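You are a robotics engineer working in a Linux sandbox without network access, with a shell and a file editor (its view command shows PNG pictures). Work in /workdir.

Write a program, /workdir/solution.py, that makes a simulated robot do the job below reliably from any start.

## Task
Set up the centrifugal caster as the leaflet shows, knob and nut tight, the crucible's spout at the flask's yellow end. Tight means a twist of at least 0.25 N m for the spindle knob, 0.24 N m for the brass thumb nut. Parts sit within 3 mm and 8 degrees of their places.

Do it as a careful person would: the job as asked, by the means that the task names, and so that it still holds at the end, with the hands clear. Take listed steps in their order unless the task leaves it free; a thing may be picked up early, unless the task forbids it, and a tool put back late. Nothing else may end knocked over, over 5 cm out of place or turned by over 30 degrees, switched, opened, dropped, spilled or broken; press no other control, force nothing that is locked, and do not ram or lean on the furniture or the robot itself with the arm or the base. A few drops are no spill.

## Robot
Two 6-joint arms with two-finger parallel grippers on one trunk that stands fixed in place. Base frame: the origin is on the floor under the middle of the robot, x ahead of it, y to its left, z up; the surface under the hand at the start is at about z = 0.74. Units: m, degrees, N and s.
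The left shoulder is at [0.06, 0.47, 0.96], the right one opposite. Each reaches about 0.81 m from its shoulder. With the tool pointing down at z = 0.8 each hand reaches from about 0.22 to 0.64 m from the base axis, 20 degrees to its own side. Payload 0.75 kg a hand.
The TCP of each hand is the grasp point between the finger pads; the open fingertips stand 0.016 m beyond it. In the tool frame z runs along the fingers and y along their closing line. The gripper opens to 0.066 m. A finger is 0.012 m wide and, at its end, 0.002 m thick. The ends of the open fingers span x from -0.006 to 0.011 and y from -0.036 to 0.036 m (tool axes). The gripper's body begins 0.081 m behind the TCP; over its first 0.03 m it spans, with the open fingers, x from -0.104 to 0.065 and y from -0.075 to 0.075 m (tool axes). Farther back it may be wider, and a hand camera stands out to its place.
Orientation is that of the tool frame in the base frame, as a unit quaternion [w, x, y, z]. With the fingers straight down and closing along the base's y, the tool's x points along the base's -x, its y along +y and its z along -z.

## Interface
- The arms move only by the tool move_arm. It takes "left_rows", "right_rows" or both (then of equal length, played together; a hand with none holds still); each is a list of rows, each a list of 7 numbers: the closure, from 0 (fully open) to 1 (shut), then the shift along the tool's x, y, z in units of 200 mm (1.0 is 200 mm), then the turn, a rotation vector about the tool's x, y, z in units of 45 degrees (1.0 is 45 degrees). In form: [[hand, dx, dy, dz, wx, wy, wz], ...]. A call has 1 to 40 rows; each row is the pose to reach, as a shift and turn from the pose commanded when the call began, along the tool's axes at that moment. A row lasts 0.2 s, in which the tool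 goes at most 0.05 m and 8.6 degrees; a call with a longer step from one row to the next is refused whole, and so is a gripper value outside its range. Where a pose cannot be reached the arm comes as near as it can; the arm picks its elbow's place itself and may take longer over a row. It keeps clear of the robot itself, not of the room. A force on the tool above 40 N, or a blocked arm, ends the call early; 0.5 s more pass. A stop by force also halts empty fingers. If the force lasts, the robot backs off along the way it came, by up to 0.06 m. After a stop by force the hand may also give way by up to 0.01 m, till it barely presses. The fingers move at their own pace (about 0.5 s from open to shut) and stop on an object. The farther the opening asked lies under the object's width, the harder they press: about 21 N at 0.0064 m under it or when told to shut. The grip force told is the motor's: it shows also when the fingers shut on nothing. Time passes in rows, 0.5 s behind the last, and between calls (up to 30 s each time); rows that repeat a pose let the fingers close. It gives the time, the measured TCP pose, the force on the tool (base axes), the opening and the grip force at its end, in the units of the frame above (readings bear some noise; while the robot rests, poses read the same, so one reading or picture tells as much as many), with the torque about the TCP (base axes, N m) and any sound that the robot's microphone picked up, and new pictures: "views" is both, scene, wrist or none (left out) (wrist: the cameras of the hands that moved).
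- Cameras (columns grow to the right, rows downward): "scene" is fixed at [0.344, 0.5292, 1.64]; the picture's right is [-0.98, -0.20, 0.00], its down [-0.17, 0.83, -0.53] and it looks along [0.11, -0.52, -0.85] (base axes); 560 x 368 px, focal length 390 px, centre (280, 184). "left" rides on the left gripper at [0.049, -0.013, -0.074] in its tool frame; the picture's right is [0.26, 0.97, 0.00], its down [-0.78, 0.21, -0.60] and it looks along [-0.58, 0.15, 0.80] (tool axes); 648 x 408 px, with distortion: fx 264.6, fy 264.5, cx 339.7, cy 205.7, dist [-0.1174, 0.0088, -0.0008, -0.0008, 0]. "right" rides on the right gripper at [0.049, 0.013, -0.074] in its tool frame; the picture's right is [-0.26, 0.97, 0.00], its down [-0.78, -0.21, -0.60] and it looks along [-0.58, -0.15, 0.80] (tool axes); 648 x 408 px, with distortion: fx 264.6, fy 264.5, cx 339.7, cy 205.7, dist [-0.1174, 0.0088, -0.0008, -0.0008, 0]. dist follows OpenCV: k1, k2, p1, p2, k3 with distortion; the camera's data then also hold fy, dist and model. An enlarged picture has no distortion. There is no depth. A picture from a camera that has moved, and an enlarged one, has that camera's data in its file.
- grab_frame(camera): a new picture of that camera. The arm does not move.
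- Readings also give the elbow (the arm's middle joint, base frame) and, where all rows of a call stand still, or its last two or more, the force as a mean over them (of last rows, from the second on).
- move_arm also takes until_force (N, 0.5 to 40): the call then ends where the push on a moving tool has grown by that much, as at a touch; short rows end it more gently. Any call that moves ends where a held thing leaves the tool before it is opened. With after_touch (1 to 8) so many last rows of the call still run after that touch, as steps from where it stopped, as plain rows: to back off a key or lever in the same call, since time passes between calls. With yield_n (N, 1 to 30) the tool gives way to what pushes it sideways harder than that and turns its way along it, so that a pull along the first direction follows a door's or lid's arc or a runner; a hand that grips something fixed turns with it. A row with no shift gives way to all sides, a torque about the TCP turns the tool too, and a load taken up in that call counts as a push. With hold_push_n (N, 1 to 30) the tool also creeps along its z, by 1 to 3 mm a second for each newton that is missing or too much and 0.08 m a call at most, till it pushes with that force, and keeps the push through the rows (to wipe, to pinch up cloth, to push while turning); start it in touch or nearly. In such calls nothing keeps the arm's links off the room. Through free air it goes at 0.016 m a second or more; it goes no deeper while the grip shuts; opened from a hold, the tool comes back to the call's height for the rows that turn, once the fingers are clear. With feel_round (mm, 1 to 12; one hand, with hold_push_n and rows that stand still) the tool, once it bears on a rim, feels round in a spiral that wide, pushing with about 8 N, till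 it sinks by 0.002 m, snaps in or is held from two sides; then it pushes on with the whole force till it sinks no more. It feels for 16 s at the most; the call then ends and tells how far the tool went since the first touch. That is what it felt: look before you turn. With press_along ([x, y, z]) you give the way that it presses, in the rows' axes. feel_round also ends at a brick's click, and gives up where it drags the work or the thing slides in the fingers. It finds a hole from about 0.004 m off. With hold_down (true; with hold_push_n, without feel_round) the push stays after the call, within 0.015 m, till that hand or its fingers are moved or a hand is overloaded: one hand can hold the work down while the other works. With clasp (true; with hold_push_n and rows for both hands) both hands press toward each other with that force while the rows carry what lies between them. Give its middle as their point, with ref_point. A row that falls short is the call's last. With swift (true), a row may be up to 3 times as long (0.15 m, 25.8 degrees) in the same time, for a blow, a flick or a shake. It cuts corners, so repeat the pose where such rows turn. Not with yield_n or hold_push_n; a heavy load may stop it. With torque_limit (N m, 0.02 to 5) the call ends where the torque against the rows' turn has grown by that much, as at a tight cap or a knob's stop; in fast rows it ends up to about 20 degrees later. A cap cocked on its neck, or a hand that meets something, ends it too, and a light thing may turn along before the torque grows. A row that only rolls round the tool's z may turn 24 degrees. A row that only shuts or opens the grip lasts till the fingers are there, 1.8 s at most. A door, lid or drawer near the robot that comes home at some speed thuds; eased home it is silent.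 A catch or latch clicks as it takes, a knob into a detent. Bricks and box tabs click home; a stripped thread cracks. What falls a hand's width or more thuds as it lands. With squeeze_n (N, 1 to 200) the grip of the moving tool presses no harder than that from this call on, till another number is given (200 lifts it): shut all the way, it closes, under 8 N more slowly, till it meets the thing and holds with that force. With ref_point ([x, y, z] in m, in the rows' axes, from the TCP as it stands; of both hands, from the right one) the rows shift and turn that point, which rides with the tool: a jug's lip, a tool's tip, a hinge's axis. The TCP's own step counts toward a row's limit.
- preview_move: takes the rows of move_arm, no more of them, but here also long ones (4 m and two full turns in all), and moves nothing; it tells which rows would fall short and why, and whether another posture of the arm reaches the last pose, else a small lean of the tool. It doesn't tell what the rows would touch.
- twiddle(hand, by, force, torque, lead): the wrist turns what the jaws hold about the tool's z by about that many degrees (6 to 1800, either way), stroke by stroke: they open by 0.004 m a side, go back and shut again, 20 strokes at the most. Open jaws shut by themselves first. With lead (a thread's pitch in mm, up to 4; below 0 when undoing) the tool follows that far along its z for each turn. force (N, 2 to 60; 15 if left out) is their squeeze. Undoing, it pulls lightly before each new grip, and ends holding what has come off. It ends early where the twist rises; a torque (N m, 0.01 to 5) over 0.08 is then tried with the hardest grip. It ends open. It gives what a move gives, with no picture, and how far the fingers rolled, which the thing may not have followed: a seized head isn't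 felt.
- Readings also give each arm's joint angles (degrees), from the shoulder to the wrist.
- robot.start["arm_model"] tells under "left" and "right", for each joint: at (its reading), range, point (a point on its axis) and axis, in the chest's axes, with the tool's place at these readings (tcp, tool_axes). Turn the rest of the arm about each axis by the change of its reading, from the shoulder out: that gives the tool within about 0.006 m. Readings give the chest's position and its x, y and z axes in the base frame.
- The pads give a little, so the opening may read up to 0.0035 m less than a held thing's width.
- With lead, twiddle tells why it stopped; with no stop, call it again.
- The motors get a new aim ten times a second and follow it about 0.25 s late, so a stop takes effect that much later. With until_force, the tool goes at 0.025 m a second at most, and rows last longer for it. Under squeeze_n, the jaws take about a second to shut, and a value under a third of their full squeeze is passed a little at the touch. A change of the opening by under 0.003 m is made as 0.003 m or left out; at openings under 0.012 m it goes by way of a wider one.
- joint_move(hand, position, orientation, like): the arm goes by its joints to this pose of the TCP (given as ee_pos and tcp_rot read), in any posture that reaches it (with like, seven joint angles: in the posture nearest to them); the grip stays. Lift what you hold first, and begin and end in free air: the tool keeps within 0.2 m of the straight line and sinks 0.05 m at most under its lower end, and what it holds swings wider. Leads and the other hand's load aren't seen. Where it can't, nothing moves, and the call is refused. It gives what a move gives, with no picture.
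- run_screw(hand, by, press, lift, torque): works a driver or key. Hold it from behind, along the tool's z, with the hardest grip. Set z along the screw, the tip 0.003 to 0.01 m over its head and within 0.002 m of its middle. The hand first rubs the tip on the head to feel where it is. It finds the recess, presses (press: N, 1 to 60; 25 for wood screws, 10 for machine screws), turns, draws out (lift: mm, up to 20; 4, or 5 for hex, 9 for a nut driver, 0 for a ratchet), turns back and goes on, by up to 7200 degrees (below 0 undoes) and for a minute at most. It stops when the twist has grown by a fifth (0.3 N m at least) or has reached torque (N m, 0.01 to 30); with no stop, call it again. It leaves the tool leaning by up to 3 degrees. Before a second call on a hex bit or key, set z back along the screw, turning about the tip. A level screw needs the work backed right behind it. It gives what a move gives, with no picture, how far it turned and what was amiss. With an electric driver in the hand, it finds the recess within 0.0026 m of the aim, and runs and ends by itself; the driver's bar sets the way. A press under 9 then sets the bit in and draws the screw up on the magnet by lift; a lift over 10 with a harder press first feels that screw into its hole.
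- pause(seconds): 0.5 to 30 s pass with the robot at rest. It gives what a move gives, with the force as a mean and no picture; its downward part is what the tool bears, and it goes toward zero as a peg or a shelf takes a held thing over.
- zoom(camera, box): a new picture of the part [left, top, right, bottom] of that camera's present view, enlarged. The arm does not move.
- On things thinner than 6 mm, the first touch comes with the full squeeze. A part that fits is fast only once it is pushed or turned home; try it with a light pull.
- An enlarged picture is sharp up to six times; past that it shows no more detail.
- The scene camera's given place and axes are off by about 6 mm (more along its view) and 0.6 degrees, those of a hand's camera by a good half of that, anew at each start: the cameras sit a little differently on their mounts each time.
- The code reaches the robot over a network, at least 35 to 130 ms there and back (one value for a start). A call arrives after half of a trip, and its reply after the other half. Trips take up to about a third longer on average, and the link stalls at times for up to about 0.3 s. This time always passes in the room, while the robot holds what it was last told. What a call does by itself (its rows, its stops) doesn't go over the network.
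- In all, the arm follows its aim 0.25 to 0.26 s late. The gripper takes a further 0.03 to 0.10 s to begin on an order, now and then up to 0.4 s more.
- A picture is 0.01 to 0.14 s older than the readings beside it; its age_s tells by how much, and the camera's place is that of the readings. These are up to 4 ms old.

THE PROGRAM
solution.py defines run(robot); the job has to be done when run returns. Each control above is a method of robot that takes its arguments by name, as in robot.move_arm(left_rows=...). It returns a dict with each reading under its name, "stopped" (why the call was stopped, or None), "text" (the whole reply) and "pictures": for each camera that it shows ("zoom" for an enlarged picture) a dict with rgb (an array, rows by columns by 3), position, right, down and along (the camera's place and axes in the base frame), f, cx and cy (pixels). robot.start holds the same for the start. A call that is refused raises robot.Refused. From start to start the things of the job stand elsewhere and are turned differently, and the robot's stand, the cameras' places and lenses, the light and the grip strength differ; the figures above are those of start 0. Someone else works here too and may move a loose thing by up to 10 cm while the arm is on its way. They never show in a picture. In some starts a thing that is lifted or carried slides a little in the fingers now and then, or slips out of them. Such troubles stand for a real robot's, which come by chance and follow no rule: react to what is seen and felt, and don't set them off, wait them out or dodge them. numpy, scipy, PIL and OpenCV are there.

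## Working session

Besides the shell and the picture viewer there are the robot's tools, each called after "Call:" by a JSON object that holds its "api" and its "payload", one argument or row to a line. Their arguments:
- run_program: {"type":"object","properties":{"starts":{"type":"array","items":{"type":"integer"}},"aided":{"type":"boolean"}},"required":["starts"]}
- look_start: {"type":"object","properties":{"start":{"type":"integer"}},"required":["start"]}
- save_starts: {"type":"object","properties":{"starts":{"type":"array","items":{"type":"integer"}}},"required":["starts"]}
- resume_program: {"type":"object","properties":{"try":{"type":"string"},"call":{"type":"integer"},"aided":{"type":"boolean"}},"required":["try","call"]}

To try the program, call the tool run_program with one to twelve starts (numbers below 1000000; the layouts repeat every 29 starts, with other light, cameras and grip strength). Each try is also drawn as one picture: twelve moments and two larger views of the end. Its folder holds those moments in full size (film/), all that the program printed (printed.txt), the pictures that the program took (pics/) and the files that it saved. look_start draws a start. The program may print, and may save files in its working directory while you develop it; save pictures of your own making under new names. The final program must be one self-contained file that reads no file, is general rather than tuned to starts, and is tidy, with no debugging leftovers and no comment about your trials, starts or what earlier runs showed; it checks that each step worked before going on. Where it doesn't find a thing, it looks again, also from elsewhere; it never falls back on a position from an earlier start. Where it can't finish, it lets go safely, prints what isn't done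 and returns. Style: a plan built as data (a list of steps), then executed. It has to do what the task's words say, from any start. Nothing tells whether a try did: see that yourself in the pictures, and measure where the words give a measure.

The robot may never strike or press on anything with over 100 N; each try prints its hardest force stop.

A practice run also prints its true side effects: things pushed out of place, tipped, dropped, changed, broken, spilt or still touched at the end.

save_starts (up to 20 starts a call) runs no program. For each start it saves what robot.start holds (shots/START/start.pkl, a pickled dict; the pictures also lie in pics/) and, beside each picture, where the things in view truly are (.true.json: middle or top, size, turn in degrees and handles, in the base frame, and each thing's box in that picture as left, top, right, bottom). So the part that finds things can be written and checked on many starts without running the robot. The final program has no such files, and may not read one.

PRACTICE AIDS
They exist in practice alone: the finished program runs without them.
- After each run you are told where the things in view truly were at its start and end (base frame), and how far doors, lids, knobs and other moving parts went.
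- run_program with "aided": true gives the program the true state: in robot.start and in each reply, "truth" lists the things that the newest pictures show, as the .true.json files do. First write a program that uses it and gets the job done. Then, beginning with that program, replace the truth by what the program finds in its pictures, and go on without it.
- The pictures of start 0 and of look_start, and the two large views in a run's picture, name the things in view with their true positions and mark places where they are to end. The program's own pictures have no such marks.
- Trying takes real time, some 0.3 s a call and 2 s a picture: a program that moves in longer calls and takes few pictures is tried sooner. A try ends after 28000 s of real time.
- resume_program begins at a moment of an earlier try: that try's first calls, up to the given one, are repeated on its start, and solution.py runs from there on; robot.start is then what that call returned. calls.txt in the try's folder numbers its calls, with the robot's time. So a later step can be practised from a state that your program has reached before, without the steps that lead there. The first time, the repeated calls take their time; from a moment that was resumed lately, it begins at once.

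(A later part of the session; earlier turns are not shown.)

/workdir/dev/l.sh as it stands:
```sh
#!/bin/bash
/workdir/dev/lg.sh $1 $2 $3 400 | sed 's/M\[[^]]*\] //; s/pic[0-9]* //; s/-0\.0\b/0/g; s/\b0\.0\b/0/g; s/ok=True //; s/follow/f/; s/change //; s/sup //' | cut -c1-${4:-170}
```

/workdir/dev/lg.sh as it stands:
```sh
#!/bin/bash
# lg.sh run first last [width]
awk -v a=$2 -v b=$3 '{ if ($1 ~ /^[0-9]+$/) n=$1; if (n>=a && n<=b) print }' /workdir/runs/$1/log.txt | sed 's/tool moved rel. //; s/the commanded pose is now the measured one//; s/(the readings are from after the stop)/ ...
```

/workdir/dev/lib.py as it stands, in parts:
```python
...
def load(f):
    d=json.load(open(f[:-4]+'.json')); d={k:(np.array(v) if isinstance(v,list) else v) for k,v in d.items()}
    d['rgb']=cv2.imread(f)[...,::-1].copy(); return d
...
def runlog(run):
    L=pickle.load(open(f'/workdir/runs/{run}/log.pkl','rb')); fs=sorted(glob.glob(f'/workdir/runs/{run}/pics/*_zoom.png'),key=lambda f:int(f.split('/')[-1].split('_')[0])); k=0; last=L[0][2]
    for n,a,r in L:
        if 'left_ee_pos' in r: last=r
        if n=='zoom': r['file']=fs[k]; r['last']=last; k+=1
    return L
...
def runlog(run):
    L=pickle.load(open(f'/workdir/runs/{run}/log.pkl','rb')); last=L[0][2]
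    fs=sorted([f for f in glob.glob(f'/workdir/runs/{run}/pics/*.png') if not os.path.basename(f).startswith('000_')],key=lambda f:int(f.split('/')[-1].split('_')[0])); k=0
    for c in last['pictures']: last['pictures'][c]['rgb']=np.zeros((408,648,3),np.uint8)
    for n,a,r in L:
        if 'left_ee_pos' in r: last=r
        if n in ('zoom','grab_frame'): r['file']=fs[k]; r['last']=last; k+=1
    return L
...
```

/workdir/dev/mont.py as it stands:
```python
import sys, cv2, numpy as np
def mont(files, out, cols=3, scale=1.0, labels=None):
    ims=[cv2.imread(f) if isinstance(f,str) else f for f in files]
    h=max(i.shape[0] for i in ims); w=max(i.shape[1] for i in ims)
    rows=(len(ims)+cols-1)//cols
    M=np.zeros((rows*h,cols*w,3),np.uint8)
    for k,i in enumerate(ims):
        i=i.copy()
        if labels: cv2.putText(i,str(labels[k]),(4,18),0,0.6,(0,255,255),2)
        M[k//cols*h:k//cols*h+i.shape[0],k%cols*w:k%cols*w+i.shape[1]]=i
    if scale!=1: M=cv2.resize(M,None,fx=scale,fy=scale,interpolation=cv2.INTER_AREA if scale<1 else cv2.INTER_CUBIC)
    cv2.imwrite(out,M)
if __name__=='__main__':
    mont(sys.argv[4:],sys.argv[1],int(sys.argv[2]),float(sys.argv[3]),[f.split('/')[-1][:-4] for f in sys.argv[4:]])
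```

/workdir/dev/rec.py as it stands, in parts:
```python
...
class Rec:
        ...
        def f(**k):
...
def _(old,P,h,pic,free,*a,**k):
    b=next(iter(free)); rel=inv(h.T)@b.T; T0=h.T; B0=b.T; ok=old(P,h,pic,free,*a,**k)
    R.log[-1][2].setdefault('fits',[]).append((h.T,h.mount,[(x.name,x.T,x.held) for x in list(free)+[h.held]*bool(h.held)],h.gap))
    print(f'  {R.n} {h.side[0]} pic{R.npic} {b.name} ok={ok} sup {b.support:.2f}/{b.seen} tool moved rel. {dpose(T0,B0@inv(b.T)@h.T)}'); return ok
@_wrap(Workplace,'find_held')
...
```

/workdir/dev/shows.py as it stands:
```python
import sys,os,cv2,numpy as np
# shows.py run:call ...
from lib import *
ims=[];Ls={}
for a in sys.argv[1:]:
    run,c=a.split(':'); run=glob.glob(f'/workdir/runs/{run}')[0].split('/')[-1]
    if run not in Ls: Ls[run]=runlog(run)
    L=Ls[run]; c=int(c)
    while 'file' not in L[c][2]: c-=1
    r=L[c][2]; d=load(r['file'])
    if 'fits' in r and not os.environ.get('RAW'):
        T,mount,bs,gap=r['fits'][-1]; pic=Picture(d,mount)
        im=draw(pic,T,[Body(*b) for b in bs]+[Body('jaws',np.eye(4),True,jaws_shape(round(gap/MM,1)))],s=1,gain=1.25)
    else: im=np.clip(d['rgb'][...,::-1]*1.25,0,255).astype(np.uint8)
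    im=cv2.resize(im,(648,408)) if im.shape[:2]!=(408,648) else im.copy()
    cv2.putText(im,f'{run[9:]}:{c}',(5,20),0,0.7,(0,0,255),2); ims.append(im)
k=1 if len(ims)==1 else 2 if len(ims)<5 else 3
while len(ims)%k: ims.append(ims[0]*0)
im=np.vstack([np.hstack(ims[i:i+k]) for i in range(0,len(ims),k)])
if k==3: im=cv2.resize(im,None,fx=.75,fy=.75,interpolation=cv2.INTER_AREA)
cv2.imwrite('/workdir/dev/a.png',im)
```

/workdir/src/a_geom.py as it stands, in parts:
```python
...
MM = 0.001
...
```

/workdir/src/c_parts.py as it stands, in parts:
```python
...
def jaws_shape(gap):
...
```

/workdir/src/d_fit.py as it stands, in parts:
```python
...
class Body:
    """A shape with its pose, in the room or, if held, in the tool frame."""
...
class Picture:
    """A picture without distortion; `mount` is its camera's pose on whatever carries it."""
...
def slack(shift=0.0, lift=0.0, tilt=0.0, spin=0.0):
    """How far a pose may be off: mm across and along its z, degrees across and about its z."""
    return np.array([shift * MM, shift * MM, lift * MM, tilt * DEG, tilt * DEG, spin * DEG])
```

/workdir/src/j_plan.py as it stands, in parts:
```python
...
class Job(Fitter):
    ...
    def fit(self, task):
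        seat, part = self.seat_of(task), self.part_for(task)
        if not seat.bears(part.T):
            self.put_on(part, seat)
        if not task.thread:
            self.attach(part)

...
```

```bash
cd /workdir && tail -22 runs/035_start83/log.txt | sed 's/M\[[^]]*\] //; s/pic[0-9]* //; s/-0\.0\b/0/g; s/\b0\.0\b/0/g; s/ok=True //; s/follow/f/; s/change //; s/sup //; s/tool moved rel. //' | cut -c1-170;  dev/l.sh 035_start85 631 649 170; python3 - <<'E'
import sys; sys.path.insert(0,'/workdir/dev')
from lib import *
for d in sorted(glob.glob('/workdir/runs/03[45]_*')):
    run=d.split('/')[-1]; L=runlog(run); last={}
    for n,a,r in L:
        for t in r.get('truth',[]): last[t['name']]=t
    A=np.array(last['caster arm']['centre']); 
    if abs(last['plaster flask']['centre'][2]-0.848)<0.01: print(run,[ (k[:5],((np.array(last[k]['centre'])-last[j]['centre'])[:2]*1e3).round().tolist(),last[k]['yaw']-last['caster arm']['yaw']) for k,j in (('plaster flask','flask cradle'),('crucible','crucible carriage'))], ((np.array(last['plaster flask']['centre'])-A)*1e3).round())
E
```

```text
  696 r arm 0.75/500 (0 -0.1 -0.2)(0 0 0)
  697 r f 6 to (486.5 -97.9 856.0) miss (0.2 0.8 1.4)(0.1 0 0) F(-4.1 -2.6 -3.2) gap 49.2/32.9
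  698 r held flask 0.91/260 (-1.7 -0.9 1.6)(0.7 -0.7 -0.8) at (488.1 -95.7 825.3) tilt 1.3 true [[0.506, -0.084, 0.849] y-180.0 t90 z[0.82, 0.878]]
  698 r arm 0.76/500 (0.4 0.6 -0.2)(0.1 -0.1 0.1)
  699 r f 6 to (485.6 -99.9 856.9) miss (0.5 0 0.9)(0.1 -0.1 -0.1) F(-3.3 -2.2 -3.8) gap 49.2/33.1
  700 r held flask 0.81/261 (2.6 -0.3 -2.2)(2.5 1.1 -0.2) at (486.9 -101.8 826.8) tilt 2.9 true [[0.506, -0.087, 0.85] y180.0 t90 z[0.821, 0.878]]
  700 r arm 0.75/500 (-0.5 -0.6 0)(-0.1 0 -0.1)
  701 r f 6 to (487.1 -97.1 855.7) miss (-0.9 -0.5 1.5)(0 0.2 0) F(-7.9 -4.5 -3.6) gap 49.2/33.2
  702 r held flask 0.81/257 (-1.3 -0.2 1.3)(-0.4 -0.6 -0.4) at (486.2 -97.0 825.3) tilt 0.5 true [[0.505, -0.084, 0.849] y-179.0 t89 z[0.821, 0.877]]
  702 r arm 0.77/500 (-0.2 0 0.2)(0 0 0)
  703 r grip 60 F(-3.3 -2.0 -0.3) gap 60.3/0.1
  704 r f 5 to (487.1 -97.2 882.5) miss (-0.9 -0.2 -1.5)(-0.1 0.2 0.1) F(-1.2 -0.1 -0.7) gap 60.3/0
  705 r arm 0.80/500 (-0.8 0.1 0.6)(0.1 -0.1 0)
  706 r flask 0.78/288 (1.0 -1.5 -1.2)(0.8 0.7 0.6)
  INSPECT flask miss (-0.3 -0.5 1.2)(0.8 -0.8 -0.7) 0.78 true [[0.505, -0.084, 0.848] y-180.0 t90 z[0.82, 0.876]]
== DONE fit flask: call 706 t=1203.3
== RECOVER: call 706 t=1203.3
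  707 l grip 66 F(1.1 -1.9 1.2) gap 65.4/0
  708 r grip 66 F(0.5 0.8 -0.7) gap 66.0/0.1
  709 r f 6 to (485.9 -97.2 942.2) miss (-0.8 -0.1 -0.1)(0 0.2 0) F(-6.4 -5.0 -3.5) gap 66.0/0
  710 l f 5 to (280.0 420.0 1060.0) miss (-0.7 -0.5 0.3)(-0.1 -0.1 0) F(-1.3 -0.4 -2.1) gap 65.4/0
  711 r f 23 to (280.0 -420.0 1060.0) miss (-1.1 0.6 -0.1)(0.2 0 -0.2) F(0.1 0.3 0) gap 66.0/0.1
  631 r grip 0 F(-1.2 -0.6 0.1) gap 55.6/24.0
  632 r f 3 to (460.2 -178.8 780.9) miss (-1.4 -0.3 -4.7)(0 0.3 0.4) F(1.5 1.6 -2.2) gap 55.6/24.0
  633 r held cradle 0.95/268 (0.2 -0.1 -0.3)(0.1 0 0) at (459.5 -171.0 757.5) tilt 0.6 true [[0.482, -0.169, 0.77] y84.0 t0 z[0.757, 0.782]]
  634 r f 8 to (458.6 -179.4 916.2) miss (-1.8 -0.2 -4.2)(-0.1 0.4 -0.1) F(-0.8 -0.8 -4.5) gap 55.6/24.1
  635 r f 10 to (532.8 -102.6 869.2) miss (0.7 -0.2 -0.3)(0 0 -0.1) F(8.7 5.5 -0.1) gap 55.6/24.3
  636 r held cradle 0.90/268 (0 -0.1 0.1)(0.1 0.2 0.1) at (533.7 -94.0 850.2) tilt 0.5 true [[0.554, -0.09, 0.862] y90.0 t0 z[0.85, 0.874]]
  636 r arm 0.90/219 (-0.8 -1.2 0)(0 0.1 -0.4)
  637 r f 2 to (535.8 -100.7 856.3) miss (1.4 -0.7 1.8)(0 -0.2 0.1) F(-5.6 -2.9 -1.9) gap 55.6/23.7
  638 r held cradle 0.90/268 (0 0.1 0)(-0.1 0.1 -0.1) at (537.5 -92.8 839.3) tilt 0.6 true [[0.558, -0.088, 0.851] y91.0 t0 z[0.839, 0.864]]
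  638 r arm 0.91/232 (0 0 -0.1)(0 0 0)
  639 r f 3 to (535.6 -100.5 846.3) miss (-0.4 0.5 0.1)(0.1 -0.1 0) F(6.2 4.3 -1.1) gap 55.6/24.2
  640 r held cradle 0.88/268 (-0.1 0 0)(0 -0.1 0) at (535.3 -91.7 827.6) tilt 0.3 true [[0.556, -0.087, 0.839] y90.0 t0 z[0.827, 0.852]]
  640 r arm 0.91/229 (0 0.1 -0.2)(0 0 0)
  641 r rub 3.5 (-0.5 0.4 6.3)->(-0.1 0.1 -6.9) tilt 0.5 F(8.7 4.8 5.0) gap 55.6/24.2
  642 r held cradle 0.88/268 (0 0 0)(0.1 -0.1 0) at (535.9 -92.0 814.2) tilt 0.6 true [[0.556, -0.087, 0.826] y90.0 t0 z[0.814, 0.839]]
  642 r arm 0.91/209 (-0.2 0.1 0)(-0.1 0 0)
  643 r f 2 to (535.7 -100.5 830.3) miss (0.5 0.4 2.4)(0.2 0 0.2) F(3.9 1.6 2.0) gap 55.6/24.6
  644 r grip 66 F(8.4 5.3 0.5) gap 65.7/0.1
  645 r f 5 to (536.3 -100.0 857.6) miss (-0.8 -0.7 -6.0)(-0.2 0.1 -0.1) F(13.1 8.4 0) gap 65.7/0
  646 r arm 0.92/241 (0.2 0 0.2)(0 0 0)
  647 r cradle 0.93/268 (-0.7 -0.4 -0.6)(-0.2 -0.5 0.1)
  INSPECT cradle miss (0.5 -0.5 0.6)(0.4 -0.2 -0.1) 0.93 true [[0.557, -0.087, 0.826] y90.0 t0 z[0.814, 0.839]]
== DONE fit cradle: call 647 t=1097.1
TAKE carriage r cost 3.8 w4 lean 36 cant -0 slant 0 at (520.3 -274.4 740.0) to (538.0 -18.0 813.9)
  648 r grip 15 F(14.4 9.0 1.7) gap 55.1/24.3
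   STOPPED move_arm stopped in row 3 (right hand): the held thing left the tool; 
  649 r f 22 to (490.7 -271.2 827.3) miss (45.0 169.4 81.4)(59.8 -1.2 -1.5) F(-12.4 -7.8 -2.1) gap 14.9/0
fit the carriage: the right arm stopped: stopped in row 3 (right hand): the held thing left the tool; 
== RECOVER: call 649 t=1100.5
034_start69 [('plast', [0.0, 0.0], 270.0), ('cruci', [-1.0, -8.0], -1.0)] [   0. -125.   13.]
034_start71 [('plast', [0.0, 0.0], -89.0), ('cruci', [0.0, -8.0], 0.0)] [   1. -126.   13.]
034_start72 [('plast', [0.0, -1.0], 270.0), ('cruci', [-1.0, -8.0], 0.0)] [   0. -126.   13.]
034_start73 [('plast', [0.0, 0.0], -90.0), ('cruci', [0.0, -8.0], 0.0)] [   1. -125.   13.]
034_start74 [('plast', [0.0, 0.0], -91.0), ('cruci', [-1.0, -7.0], 0.0)] [   1. -125.   13.]
034_start75 [('plast', [0.0, 1.0], -91.0), ('cruci', [1.0, -7.0], 3.0)] [   1. -125.   13.]
034_start76 [('plast', [0.0, 1.0], 270.0), ('cruci', [0.0, -6.0], 1.0)] [   0. -125.   13.]
034_start78 [('plast', [0.0, 0.0], 270.0), ('cruci', [1.0, -7.0], 4.0)] [   0. -127.   13.]
034_start79 [('plast', [0.0, -1.0], -91.0), ('cruci', [0.0, -8.0], 0.0)] [   1. -127.   13.]
034_start80 [('plast', [0.0, -1.0], -90.0), ('cruci', [-1.0, -8.0], 0.0)] [   1. -127.   13.]
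034_start81 [('plast', [0.0, 1.0], 269.0), ('cruci', [1.0, -8.0], 0.0)] [   0. -125.   13.]
035_start77 [('plast', [0.0, 0.0], 268.0), ('cruci', [1.0, -8.0], 2.0)] [  -4. -126.   13.]
035_start82 [('plast', [0.0, 0.0], -88.0), ('cruci', [0.0, -7.0], 0.0)] [   1. -126.   13.]
035_start83 [('plast', [0.0, 3.0], -90.0), ('cruci', [-1.0, -7.0], 1.0)] [   0. -123.   13.]
035_start84 [('plast', [0.0, 0.0], 270.0), ('cruci', [0.0, -7.0], 1.0)] [   0. -127.   13.]
035_start85 [('plast', [0.0, 0.0], 269.0), ('cruci', [-1.0, -7.0], 2.0)] [   1. -127.   13.]
035_start86 [('plast', [0.0, 1.0], -89.0), ('cruci', [0.0, -7.0], 0.0)] [   1. -126.   13.]
035_start87 [('plast', [0.0, 1.0], -90.0), ('cruci', [0.0, -8.0], 0.0)] [   2. -125.   13.]
035_start89 [('plast', [0.0, -2.0], -89.0), ('cruci', [1.0, -7.0], 0.0)] [   3. -127.   13.]
035_start91 [('plast', [0.0, 0.0], 270.0), ('cruci', [0.0, -8.0], 0.0)] [   1. -125.   13.]
```

```bash
cd /workdir && grep -n "TAKE flask" runs/035_start83/log.txt;  dev/l.sh 035_start83 675 697 170 | grep flask; python3 dev/shows.py 035_start83:688 035_start83:700 035_start83:702 035_start83:706
```

```text
703:TAKE flask r cost 3.6 w50 lean 24 cant 0 slant 0 at (618.3 -244.2 746.0) to (520.0 -275.0 740.0)
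722:TAKE flask r cost 1.3 w50 lean 24 cant 0 slant 0 at (518.5 -274.0 740.0) to (486.7 -98.6 823.0)
  677 r held flask 0.89/380 (-1.0 0.5 0.7)(-1.5 -0.4 0.7) at (484.2 -98.2 897.1) tilt 1.4 true [[0.503, -0.088, 0.921] y180.0 t90 z[0.894, 0.949]]
  679 r held flask 0.87/380 (-0.1 0.1 0.1)(-0.2 0 0) at (488.0 -97.3 884.9) tilt 0.2 true [[0.506, -0.086, 0.908] y-180.0 t90 z[0.88, 0.936]]
  681 r held flask 0.83/380 (0.1 -0.1 0)(0.1 0 -0.1) at (487.7 -97.5 877.5) tilt 0.6 true [[0.506, -0.086, 0.901] y180.0 t90 z[0.873, 0.929]]
  683 r held flask 0.91/380 (0.9 0.3 -0.8)(-0.3 0.4 0.3) at (486.0 -98.9 863.4) tilt 0.5 true [[0.505, -0.087, 0.887] y180.0 t90 z[0.859, 0.915]]
  685 r held flask 0.92/317 (-0.1 0.4 0.1)(-0.9 0 0.4) at (487.2 -97.9 849.4) tilt 0.8 true [[0.507, -0.086, 0.873] y180.0 t90 z[0.845, 0.901]]
  688 r held flask 0.80/273 (1.6 0.7 -1.6)(-0.2 0.6 0.6) at (486.5 -100.1 827.0) tilt 0.4 true [[0.506, -0.086, 0.85] y180.0 t90 z[0.821, 0.878]]
  690 r held flask 0.94/253 (-1.7 -0.5 1.5)(-0.2 -0.7 -0.5) at (488.6 -95.7 825.2) tilt 1.0 true [[0.507, -0.084, 0.849] y-180.0 t89 z[0.82, 0.878]]
  692 r held flask 0.81/271 (2.2 0.5 -1.9)(0.5 0.9 0.6) at (486.4 -100.3 827.0) tilt 1.0 true [[0.506, -0.086, 0.85] y180.0 t90 z[0.821, 0.879]]
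  694 r held flask 0.92/237 (-2.3 -0.9 2.0)(0.2 -1.0 -0.9) at (488.7 -95.1 825.2) tilt 1.5 true [[0.507, -0.084, 0.849] y-179.0 t89 z[0.82, 0.878]]
  696 r held flask 0.81/273 (1.8 1.3 -1.7)(-1.4 0.8 1.2) at (485.3 -100.7 826.5) tilt 1.8 true [[0.506, -0.087, 0.85] y180.0 t90 z[0.821, 0.878]]
```

View /workdir/dev/a.png

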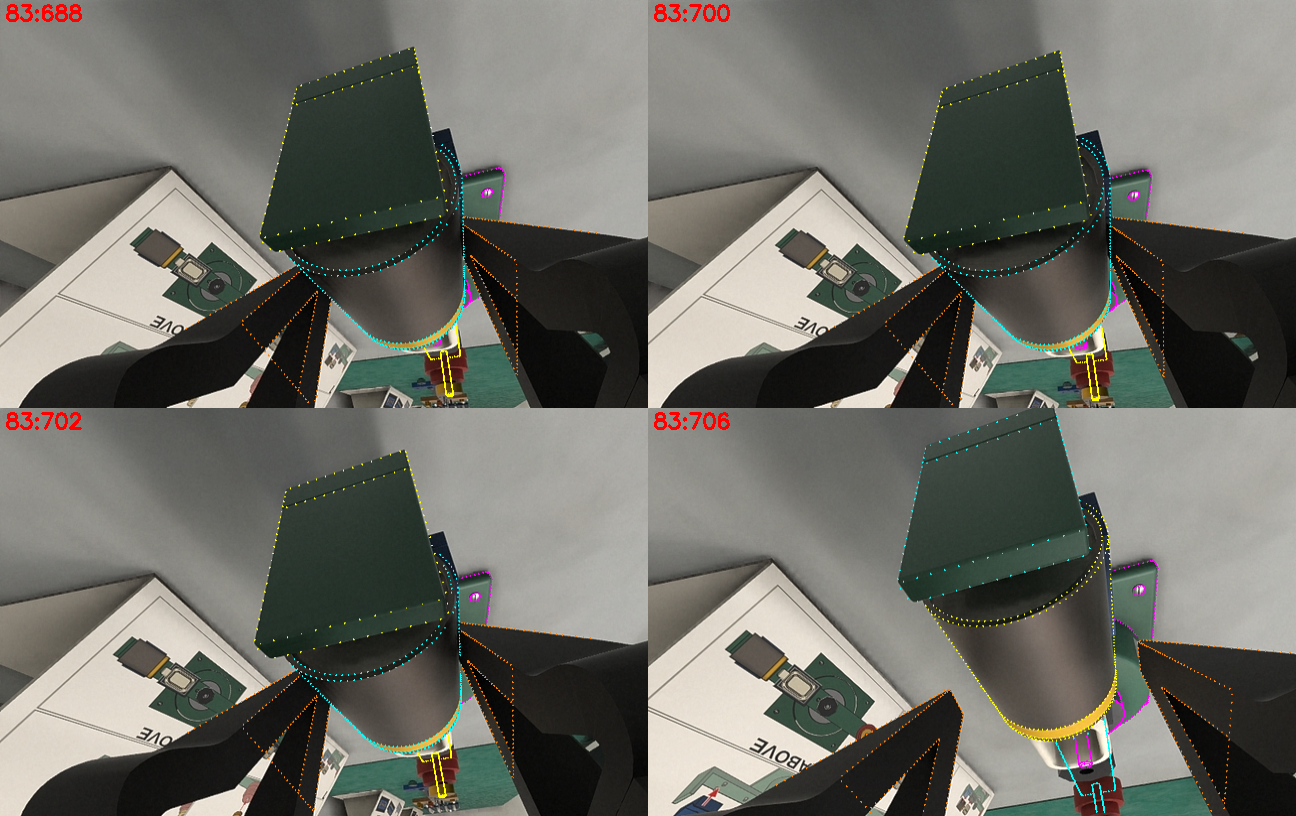

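```bash
cd /workdir/dev && cat lib.py | head -60; cat > t71.py <<'E'
from lib import *
import sys
def held_seq(run,name):
    L=runlog(run)
    for c,(n,a,r) in enumerate(L):
        if 'fits' in r and r['fits'][0][2][0][0]==name and r['fits'][0][2][0][2]: yield c,r
for run in sys.argv[1:]:
    prev=None; print(run)
    for c,r in held_seq(run,'flask'):
        T,mount,bs,gap=r['fits'][-1]; pic=Picture(load(r['file']),mount)
        B=[Body(*b) for b in bs]; scr=B+[Body('jaws',np.eye(4),True,jaws_shape(round(gap/MM,1)))]; f=[b for b in B if b.name=='flask'][0]; was=f.T
        if len(B)==1 or (T@f.T)[2,3]>0.84: prev=f.T; continue
        out=[]
        for spans in ((4,),(8,),(20,8)):
            f.T=prev
            for s in spans: fit([pic],T,slack(),{f:slack(2,2,3,3)},scr,s)
            out.append('%s %.2f %s'%(spans,f.support,((T@f.T)[:3,3]*1e3).round(1)))
        print(c,*out,[t['centre'] for t in r['truth'] if t['name']=='plaster flask'])
E
python3 t71.py 035_start83 035_start89
```

```text
import glob,json,pickle,sys,os,time
sys.path.insert(0,'/workdir/dev')
from mont import mont
for _f in sorted(glob.glob('/workdir/src/*.py')): exec(compile(open(_f).read(),_f,'exec'),globals())
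np.set_printoptions(precision=4,suppress=True,linewidth=180)
def load(f):
    d=json.load(open(f[:-4]+'.json')); d={k:(np.array(v) if isinstance(v,list) else v) for k,v in d.items()}
    d['rgb']=cv2.imread(f)[...,::-1].copy(); return d
def draw(pic,carrier,bodies,screens=(),s=2,gain=1.4):
    im=cv2.resize(np.clip(pic.rgb[...,::-1]*float(gain),0,255).astype(np.uint8),None,fx=s,fy=s,interpolation=cv2.INTER_CUBIC)
    cols=[(0,255,255),(255,0,255),(255,255,0),(0,128,255),(0,255,0)]
    for k,b in enumerate(bodies):
        _,uv,_=outline(pic,carrier,b,list(bodies)+list(screens),900)
        for u,v in (uv+.5)*s-.5: cv2.circle(im,(int(u*16),int(v*16)),12 if s>1 else 6,cols[k%5],-1,cv2.LINE_AA if s>1 else 8,4)
    return im
def backproj(d,uv,z):
    C=camera_pose(d); uv=np.array(uv,float); r=np.c_[(uv-[d['cx'],d['cy']])/d['f'],np.ones(len(uv))]@C[:3,:3].T
    return C[:3,3]+r*((z-C[2,3])/r[:,2])[:,None]
def runlog(run):
    L=pickle.load(open(f'/workdir/runs/{run}/log.pkl','rb')); fs=sorted(glob.glob(f'/workdir/runs/{run}/pics/*_zoom.png'),key=lambda f:int(f.split('/')[-1].split('_')[0])); k=0; last=L[0][2]
    for n,a,r in L:
        if 'left_ee_pos' in r: last=r
        if n=='zoom': r['file']=fs[k]; r['last']=last; k+=1
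    return L
def rpose(r,h): return pose(r[h+'_ee_pos'],Rotation.from_quat(r[h+'_tcp_rot'],scalar_first=True).as_matrix())
def plot(series,title='',w=520,h=380,xl=None,yl=None,line=False):
    im=np.full((h,w,3),255,np.uint8); X=np.concatenate([np.ravel(s[0]) for s in series]);Y=np.concatenate([np.ravel(s[1]) for s in series])
    xl=xl or (X.min(),X.max()+1e-9); yl=yl or (Y.min(),Y.max()+1e-9)
    f=lambda x,y:(int(40+(x-xl[0])/(xl[1]-xl[0])*(w-50)),int(h-20-(y-yl[0])/(yl[1]-yl[0])*(h-40)))
    def ticks(a,b):
        s=10**np.floor(np.log10((b-a)/4)); s*=max(k for k in (1,2,5) if k*s<=(b-a)/4*1.001); return np.arange(np.ceil(a/s),np.floor(b/s)+1)*s
    for x in ticks(*xl): cv2.line(im,f(x,yl[0]),f(x,yl[1]),(220,220,220)); cv2.putText(im,'%g'%round(x,6),(f(x,0)[0]-10,h-5),0,0.4,(0,0,0))
    for y in ticks(*yl): cv2.line(im,f(xl[0],y),f(xl[1],y),(220,220,220)); cv2.putText(im,'%g'%round(y,6),(2,f(0,y)[1]+4),0,0.4,(0,0,0))
    cols=[(200,0,0),(0,0,220),(0,150,0),(0,150,220),(180,0,180),(150,150,0),(0,0,0),(120,120,120)]
    for k,(x,y) in enumerate(series):
        P=[f(a,b) for a,b in zip(x,y)]
        for p in P: cv2.circle(im,p,2,cols[k%8],-1)
        if line and P: cv2.polylines(im,[np.array(P)],False,cols[k%8])
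    cv2.putText(im,title,(45,14),0,0.5,(0,0,0)); return im
def runlog(run):
    L=pickle.load(open(f'/workdir/runs/{run}/log.pkl','rb')); last=L[0][2]
    fs=sorted([f for f in glob.glob(f'/workdir/runs/{run}/pics/*.png') if not os.path.basename(f).startswith('000_')],key=lambda f:int(f.split('/')[-1].split('_')[0])); k=0
    for c in last['pictures']: last['pictures'][c]['rgb']=np.zeros((408,648,3),np.uint8)
    for n,a,r in L:
        if 'left_ee_pos' in r: last=r
        if n in ('zoom','grab_frame'): r['file']=fs[k]; r['last']=last; k+=1
    return L
from types import SimpleNamespace as NS
KIND={'caster arm':'arm','spindle collar':'collar','large counterweight':'large weight','small counterweight':'small weight','crucible carriage':'carriage','crucible':'crucible','flask cradle':'cradle','plaster flask':'flask','spindle knob':'knob','brass thumb nut':'nut'}
def tpose(t):
    k=KIND[t['name']]; T=pose([*t['centre'][:2],t['foot_top_z'][0]],rz(t['yaw']*DEG))
    if k=='arm': T=T@pose([-16*MM,0,0])
    if k=='crucible': T=T@pose([-7*MM,0,0])
    if k=='flask': T[2,3]=t['centre'][2]-0.025; T=T@pose(R=rz(90*DEG))
    return T
def state(run,call):
    class Up(pickle.Unpickler):
        def persistent_load(s,p): return globals().get(p[1]) if p[0]=='g' else KINDS[p[1]] if p[0]=='k' else KINDS[p[1]].shape
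    P=Up(open(f'/workdir/runs/{run}/state_{call}.pkl','rb')).load()
    for h in P.hands: h.__dict__.setdefault('offset_sums',0.1*np.eye(6,7))
035_start83
688 (4,) 0.91 [487.3 -98.  826.1] (8,) 0.89 [487.3 -98.  826.1] (20, 8) 0.81 [ 486.5 -100.2  826.8] [[0.506, -0.086, 0.85]]
690 (4,) 0.94 [488.7 -95.8 825.3] (8,) 0.92 [489.  -95.8 825.3] (20, 8) 0.94 [488.9 -95.8 825.3] [[0.507, -0.084, 0.849]]
692 (4,) 0.91 [487.4 -97.5 826. ] (8,) 0.89 [487.3 -97.5 826. ] (20, 8) 0.81 [ 485.9 -100.3  826.9] [[0.506, -0.086, 0.85]]
694 (4,) 0.94 [488.4 -95.1 825.3] (8,) 0.94 [488.7 -95.2 825.3] (20, 8) 0.93 [488.5 -95.1 825.3] [[0.507, -0.084, 0.849]]
696 (4,) 0.89 [486.4 -98.7 825.5] (8,) 0.87 [486.4 -98.7 825.5] (20, 8) 0.82 [ 486.  -100.8  826.2] [[0.506, -0.087, 0.85]]
698 (4,) 0.93 [488.1 -95.4 825.3] (8,) 0.93 [488.5 -95.4 825.4] (20, 8) 0.93 [488.2 -95.3 825.3] [[0.506, -0.084, 0.849]]
700 (4,) 0.90 [486.9 -99.  825.6] (8,) 0.88 [486.9 -99.  825.6] (20, 8) 0.80 [ 485.6 -102.   826.7] [[0.506, -0.087, 0.85]]
702 (4,) 0.93 [485.6 -95.4 824.9] (8,) 0.90 [486.  -95.4 825. ] (20, 8) 0.92 [485.5 -95.4 825. ] [[0.505, -0.084, 0.849]]
035_start89
737 (4,) 0.76 [ 496.8 -139.9  825. ] (8,) 0.80 [ 496.7 -140.2  825. ] (20, 8) 0.77 [ 496.1 -140.   825. ] [[0.509, -0.136, 0.849]]
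739 (4,) 0.79 [ 496.4 -140.6  825.2] (8,) 0.82 [ 496.3 -140.9  825.2] (20, 8) 0.81 [ 495.4 -140.7  825.3] [[0.508, -0.136, 0.849]]
741 (4,) 0.81 [ 495.3 -141.7  825.5] (8,) 0.82 [ 495.1 -141.7  825.5] (20, 8) 0.83 [ 494.3 -141.7  825.6] [[0.507, -0.137, 0.85]]
743 (4,) 0.79 [ 498.2 -141.9  825.3] (8,) 0.81 [ 498.1 -141.7  825.3] (20, 8) 0.80 [ 497.3 -141.7  825.3] [[0.509, -0.137, 0.849]]
```

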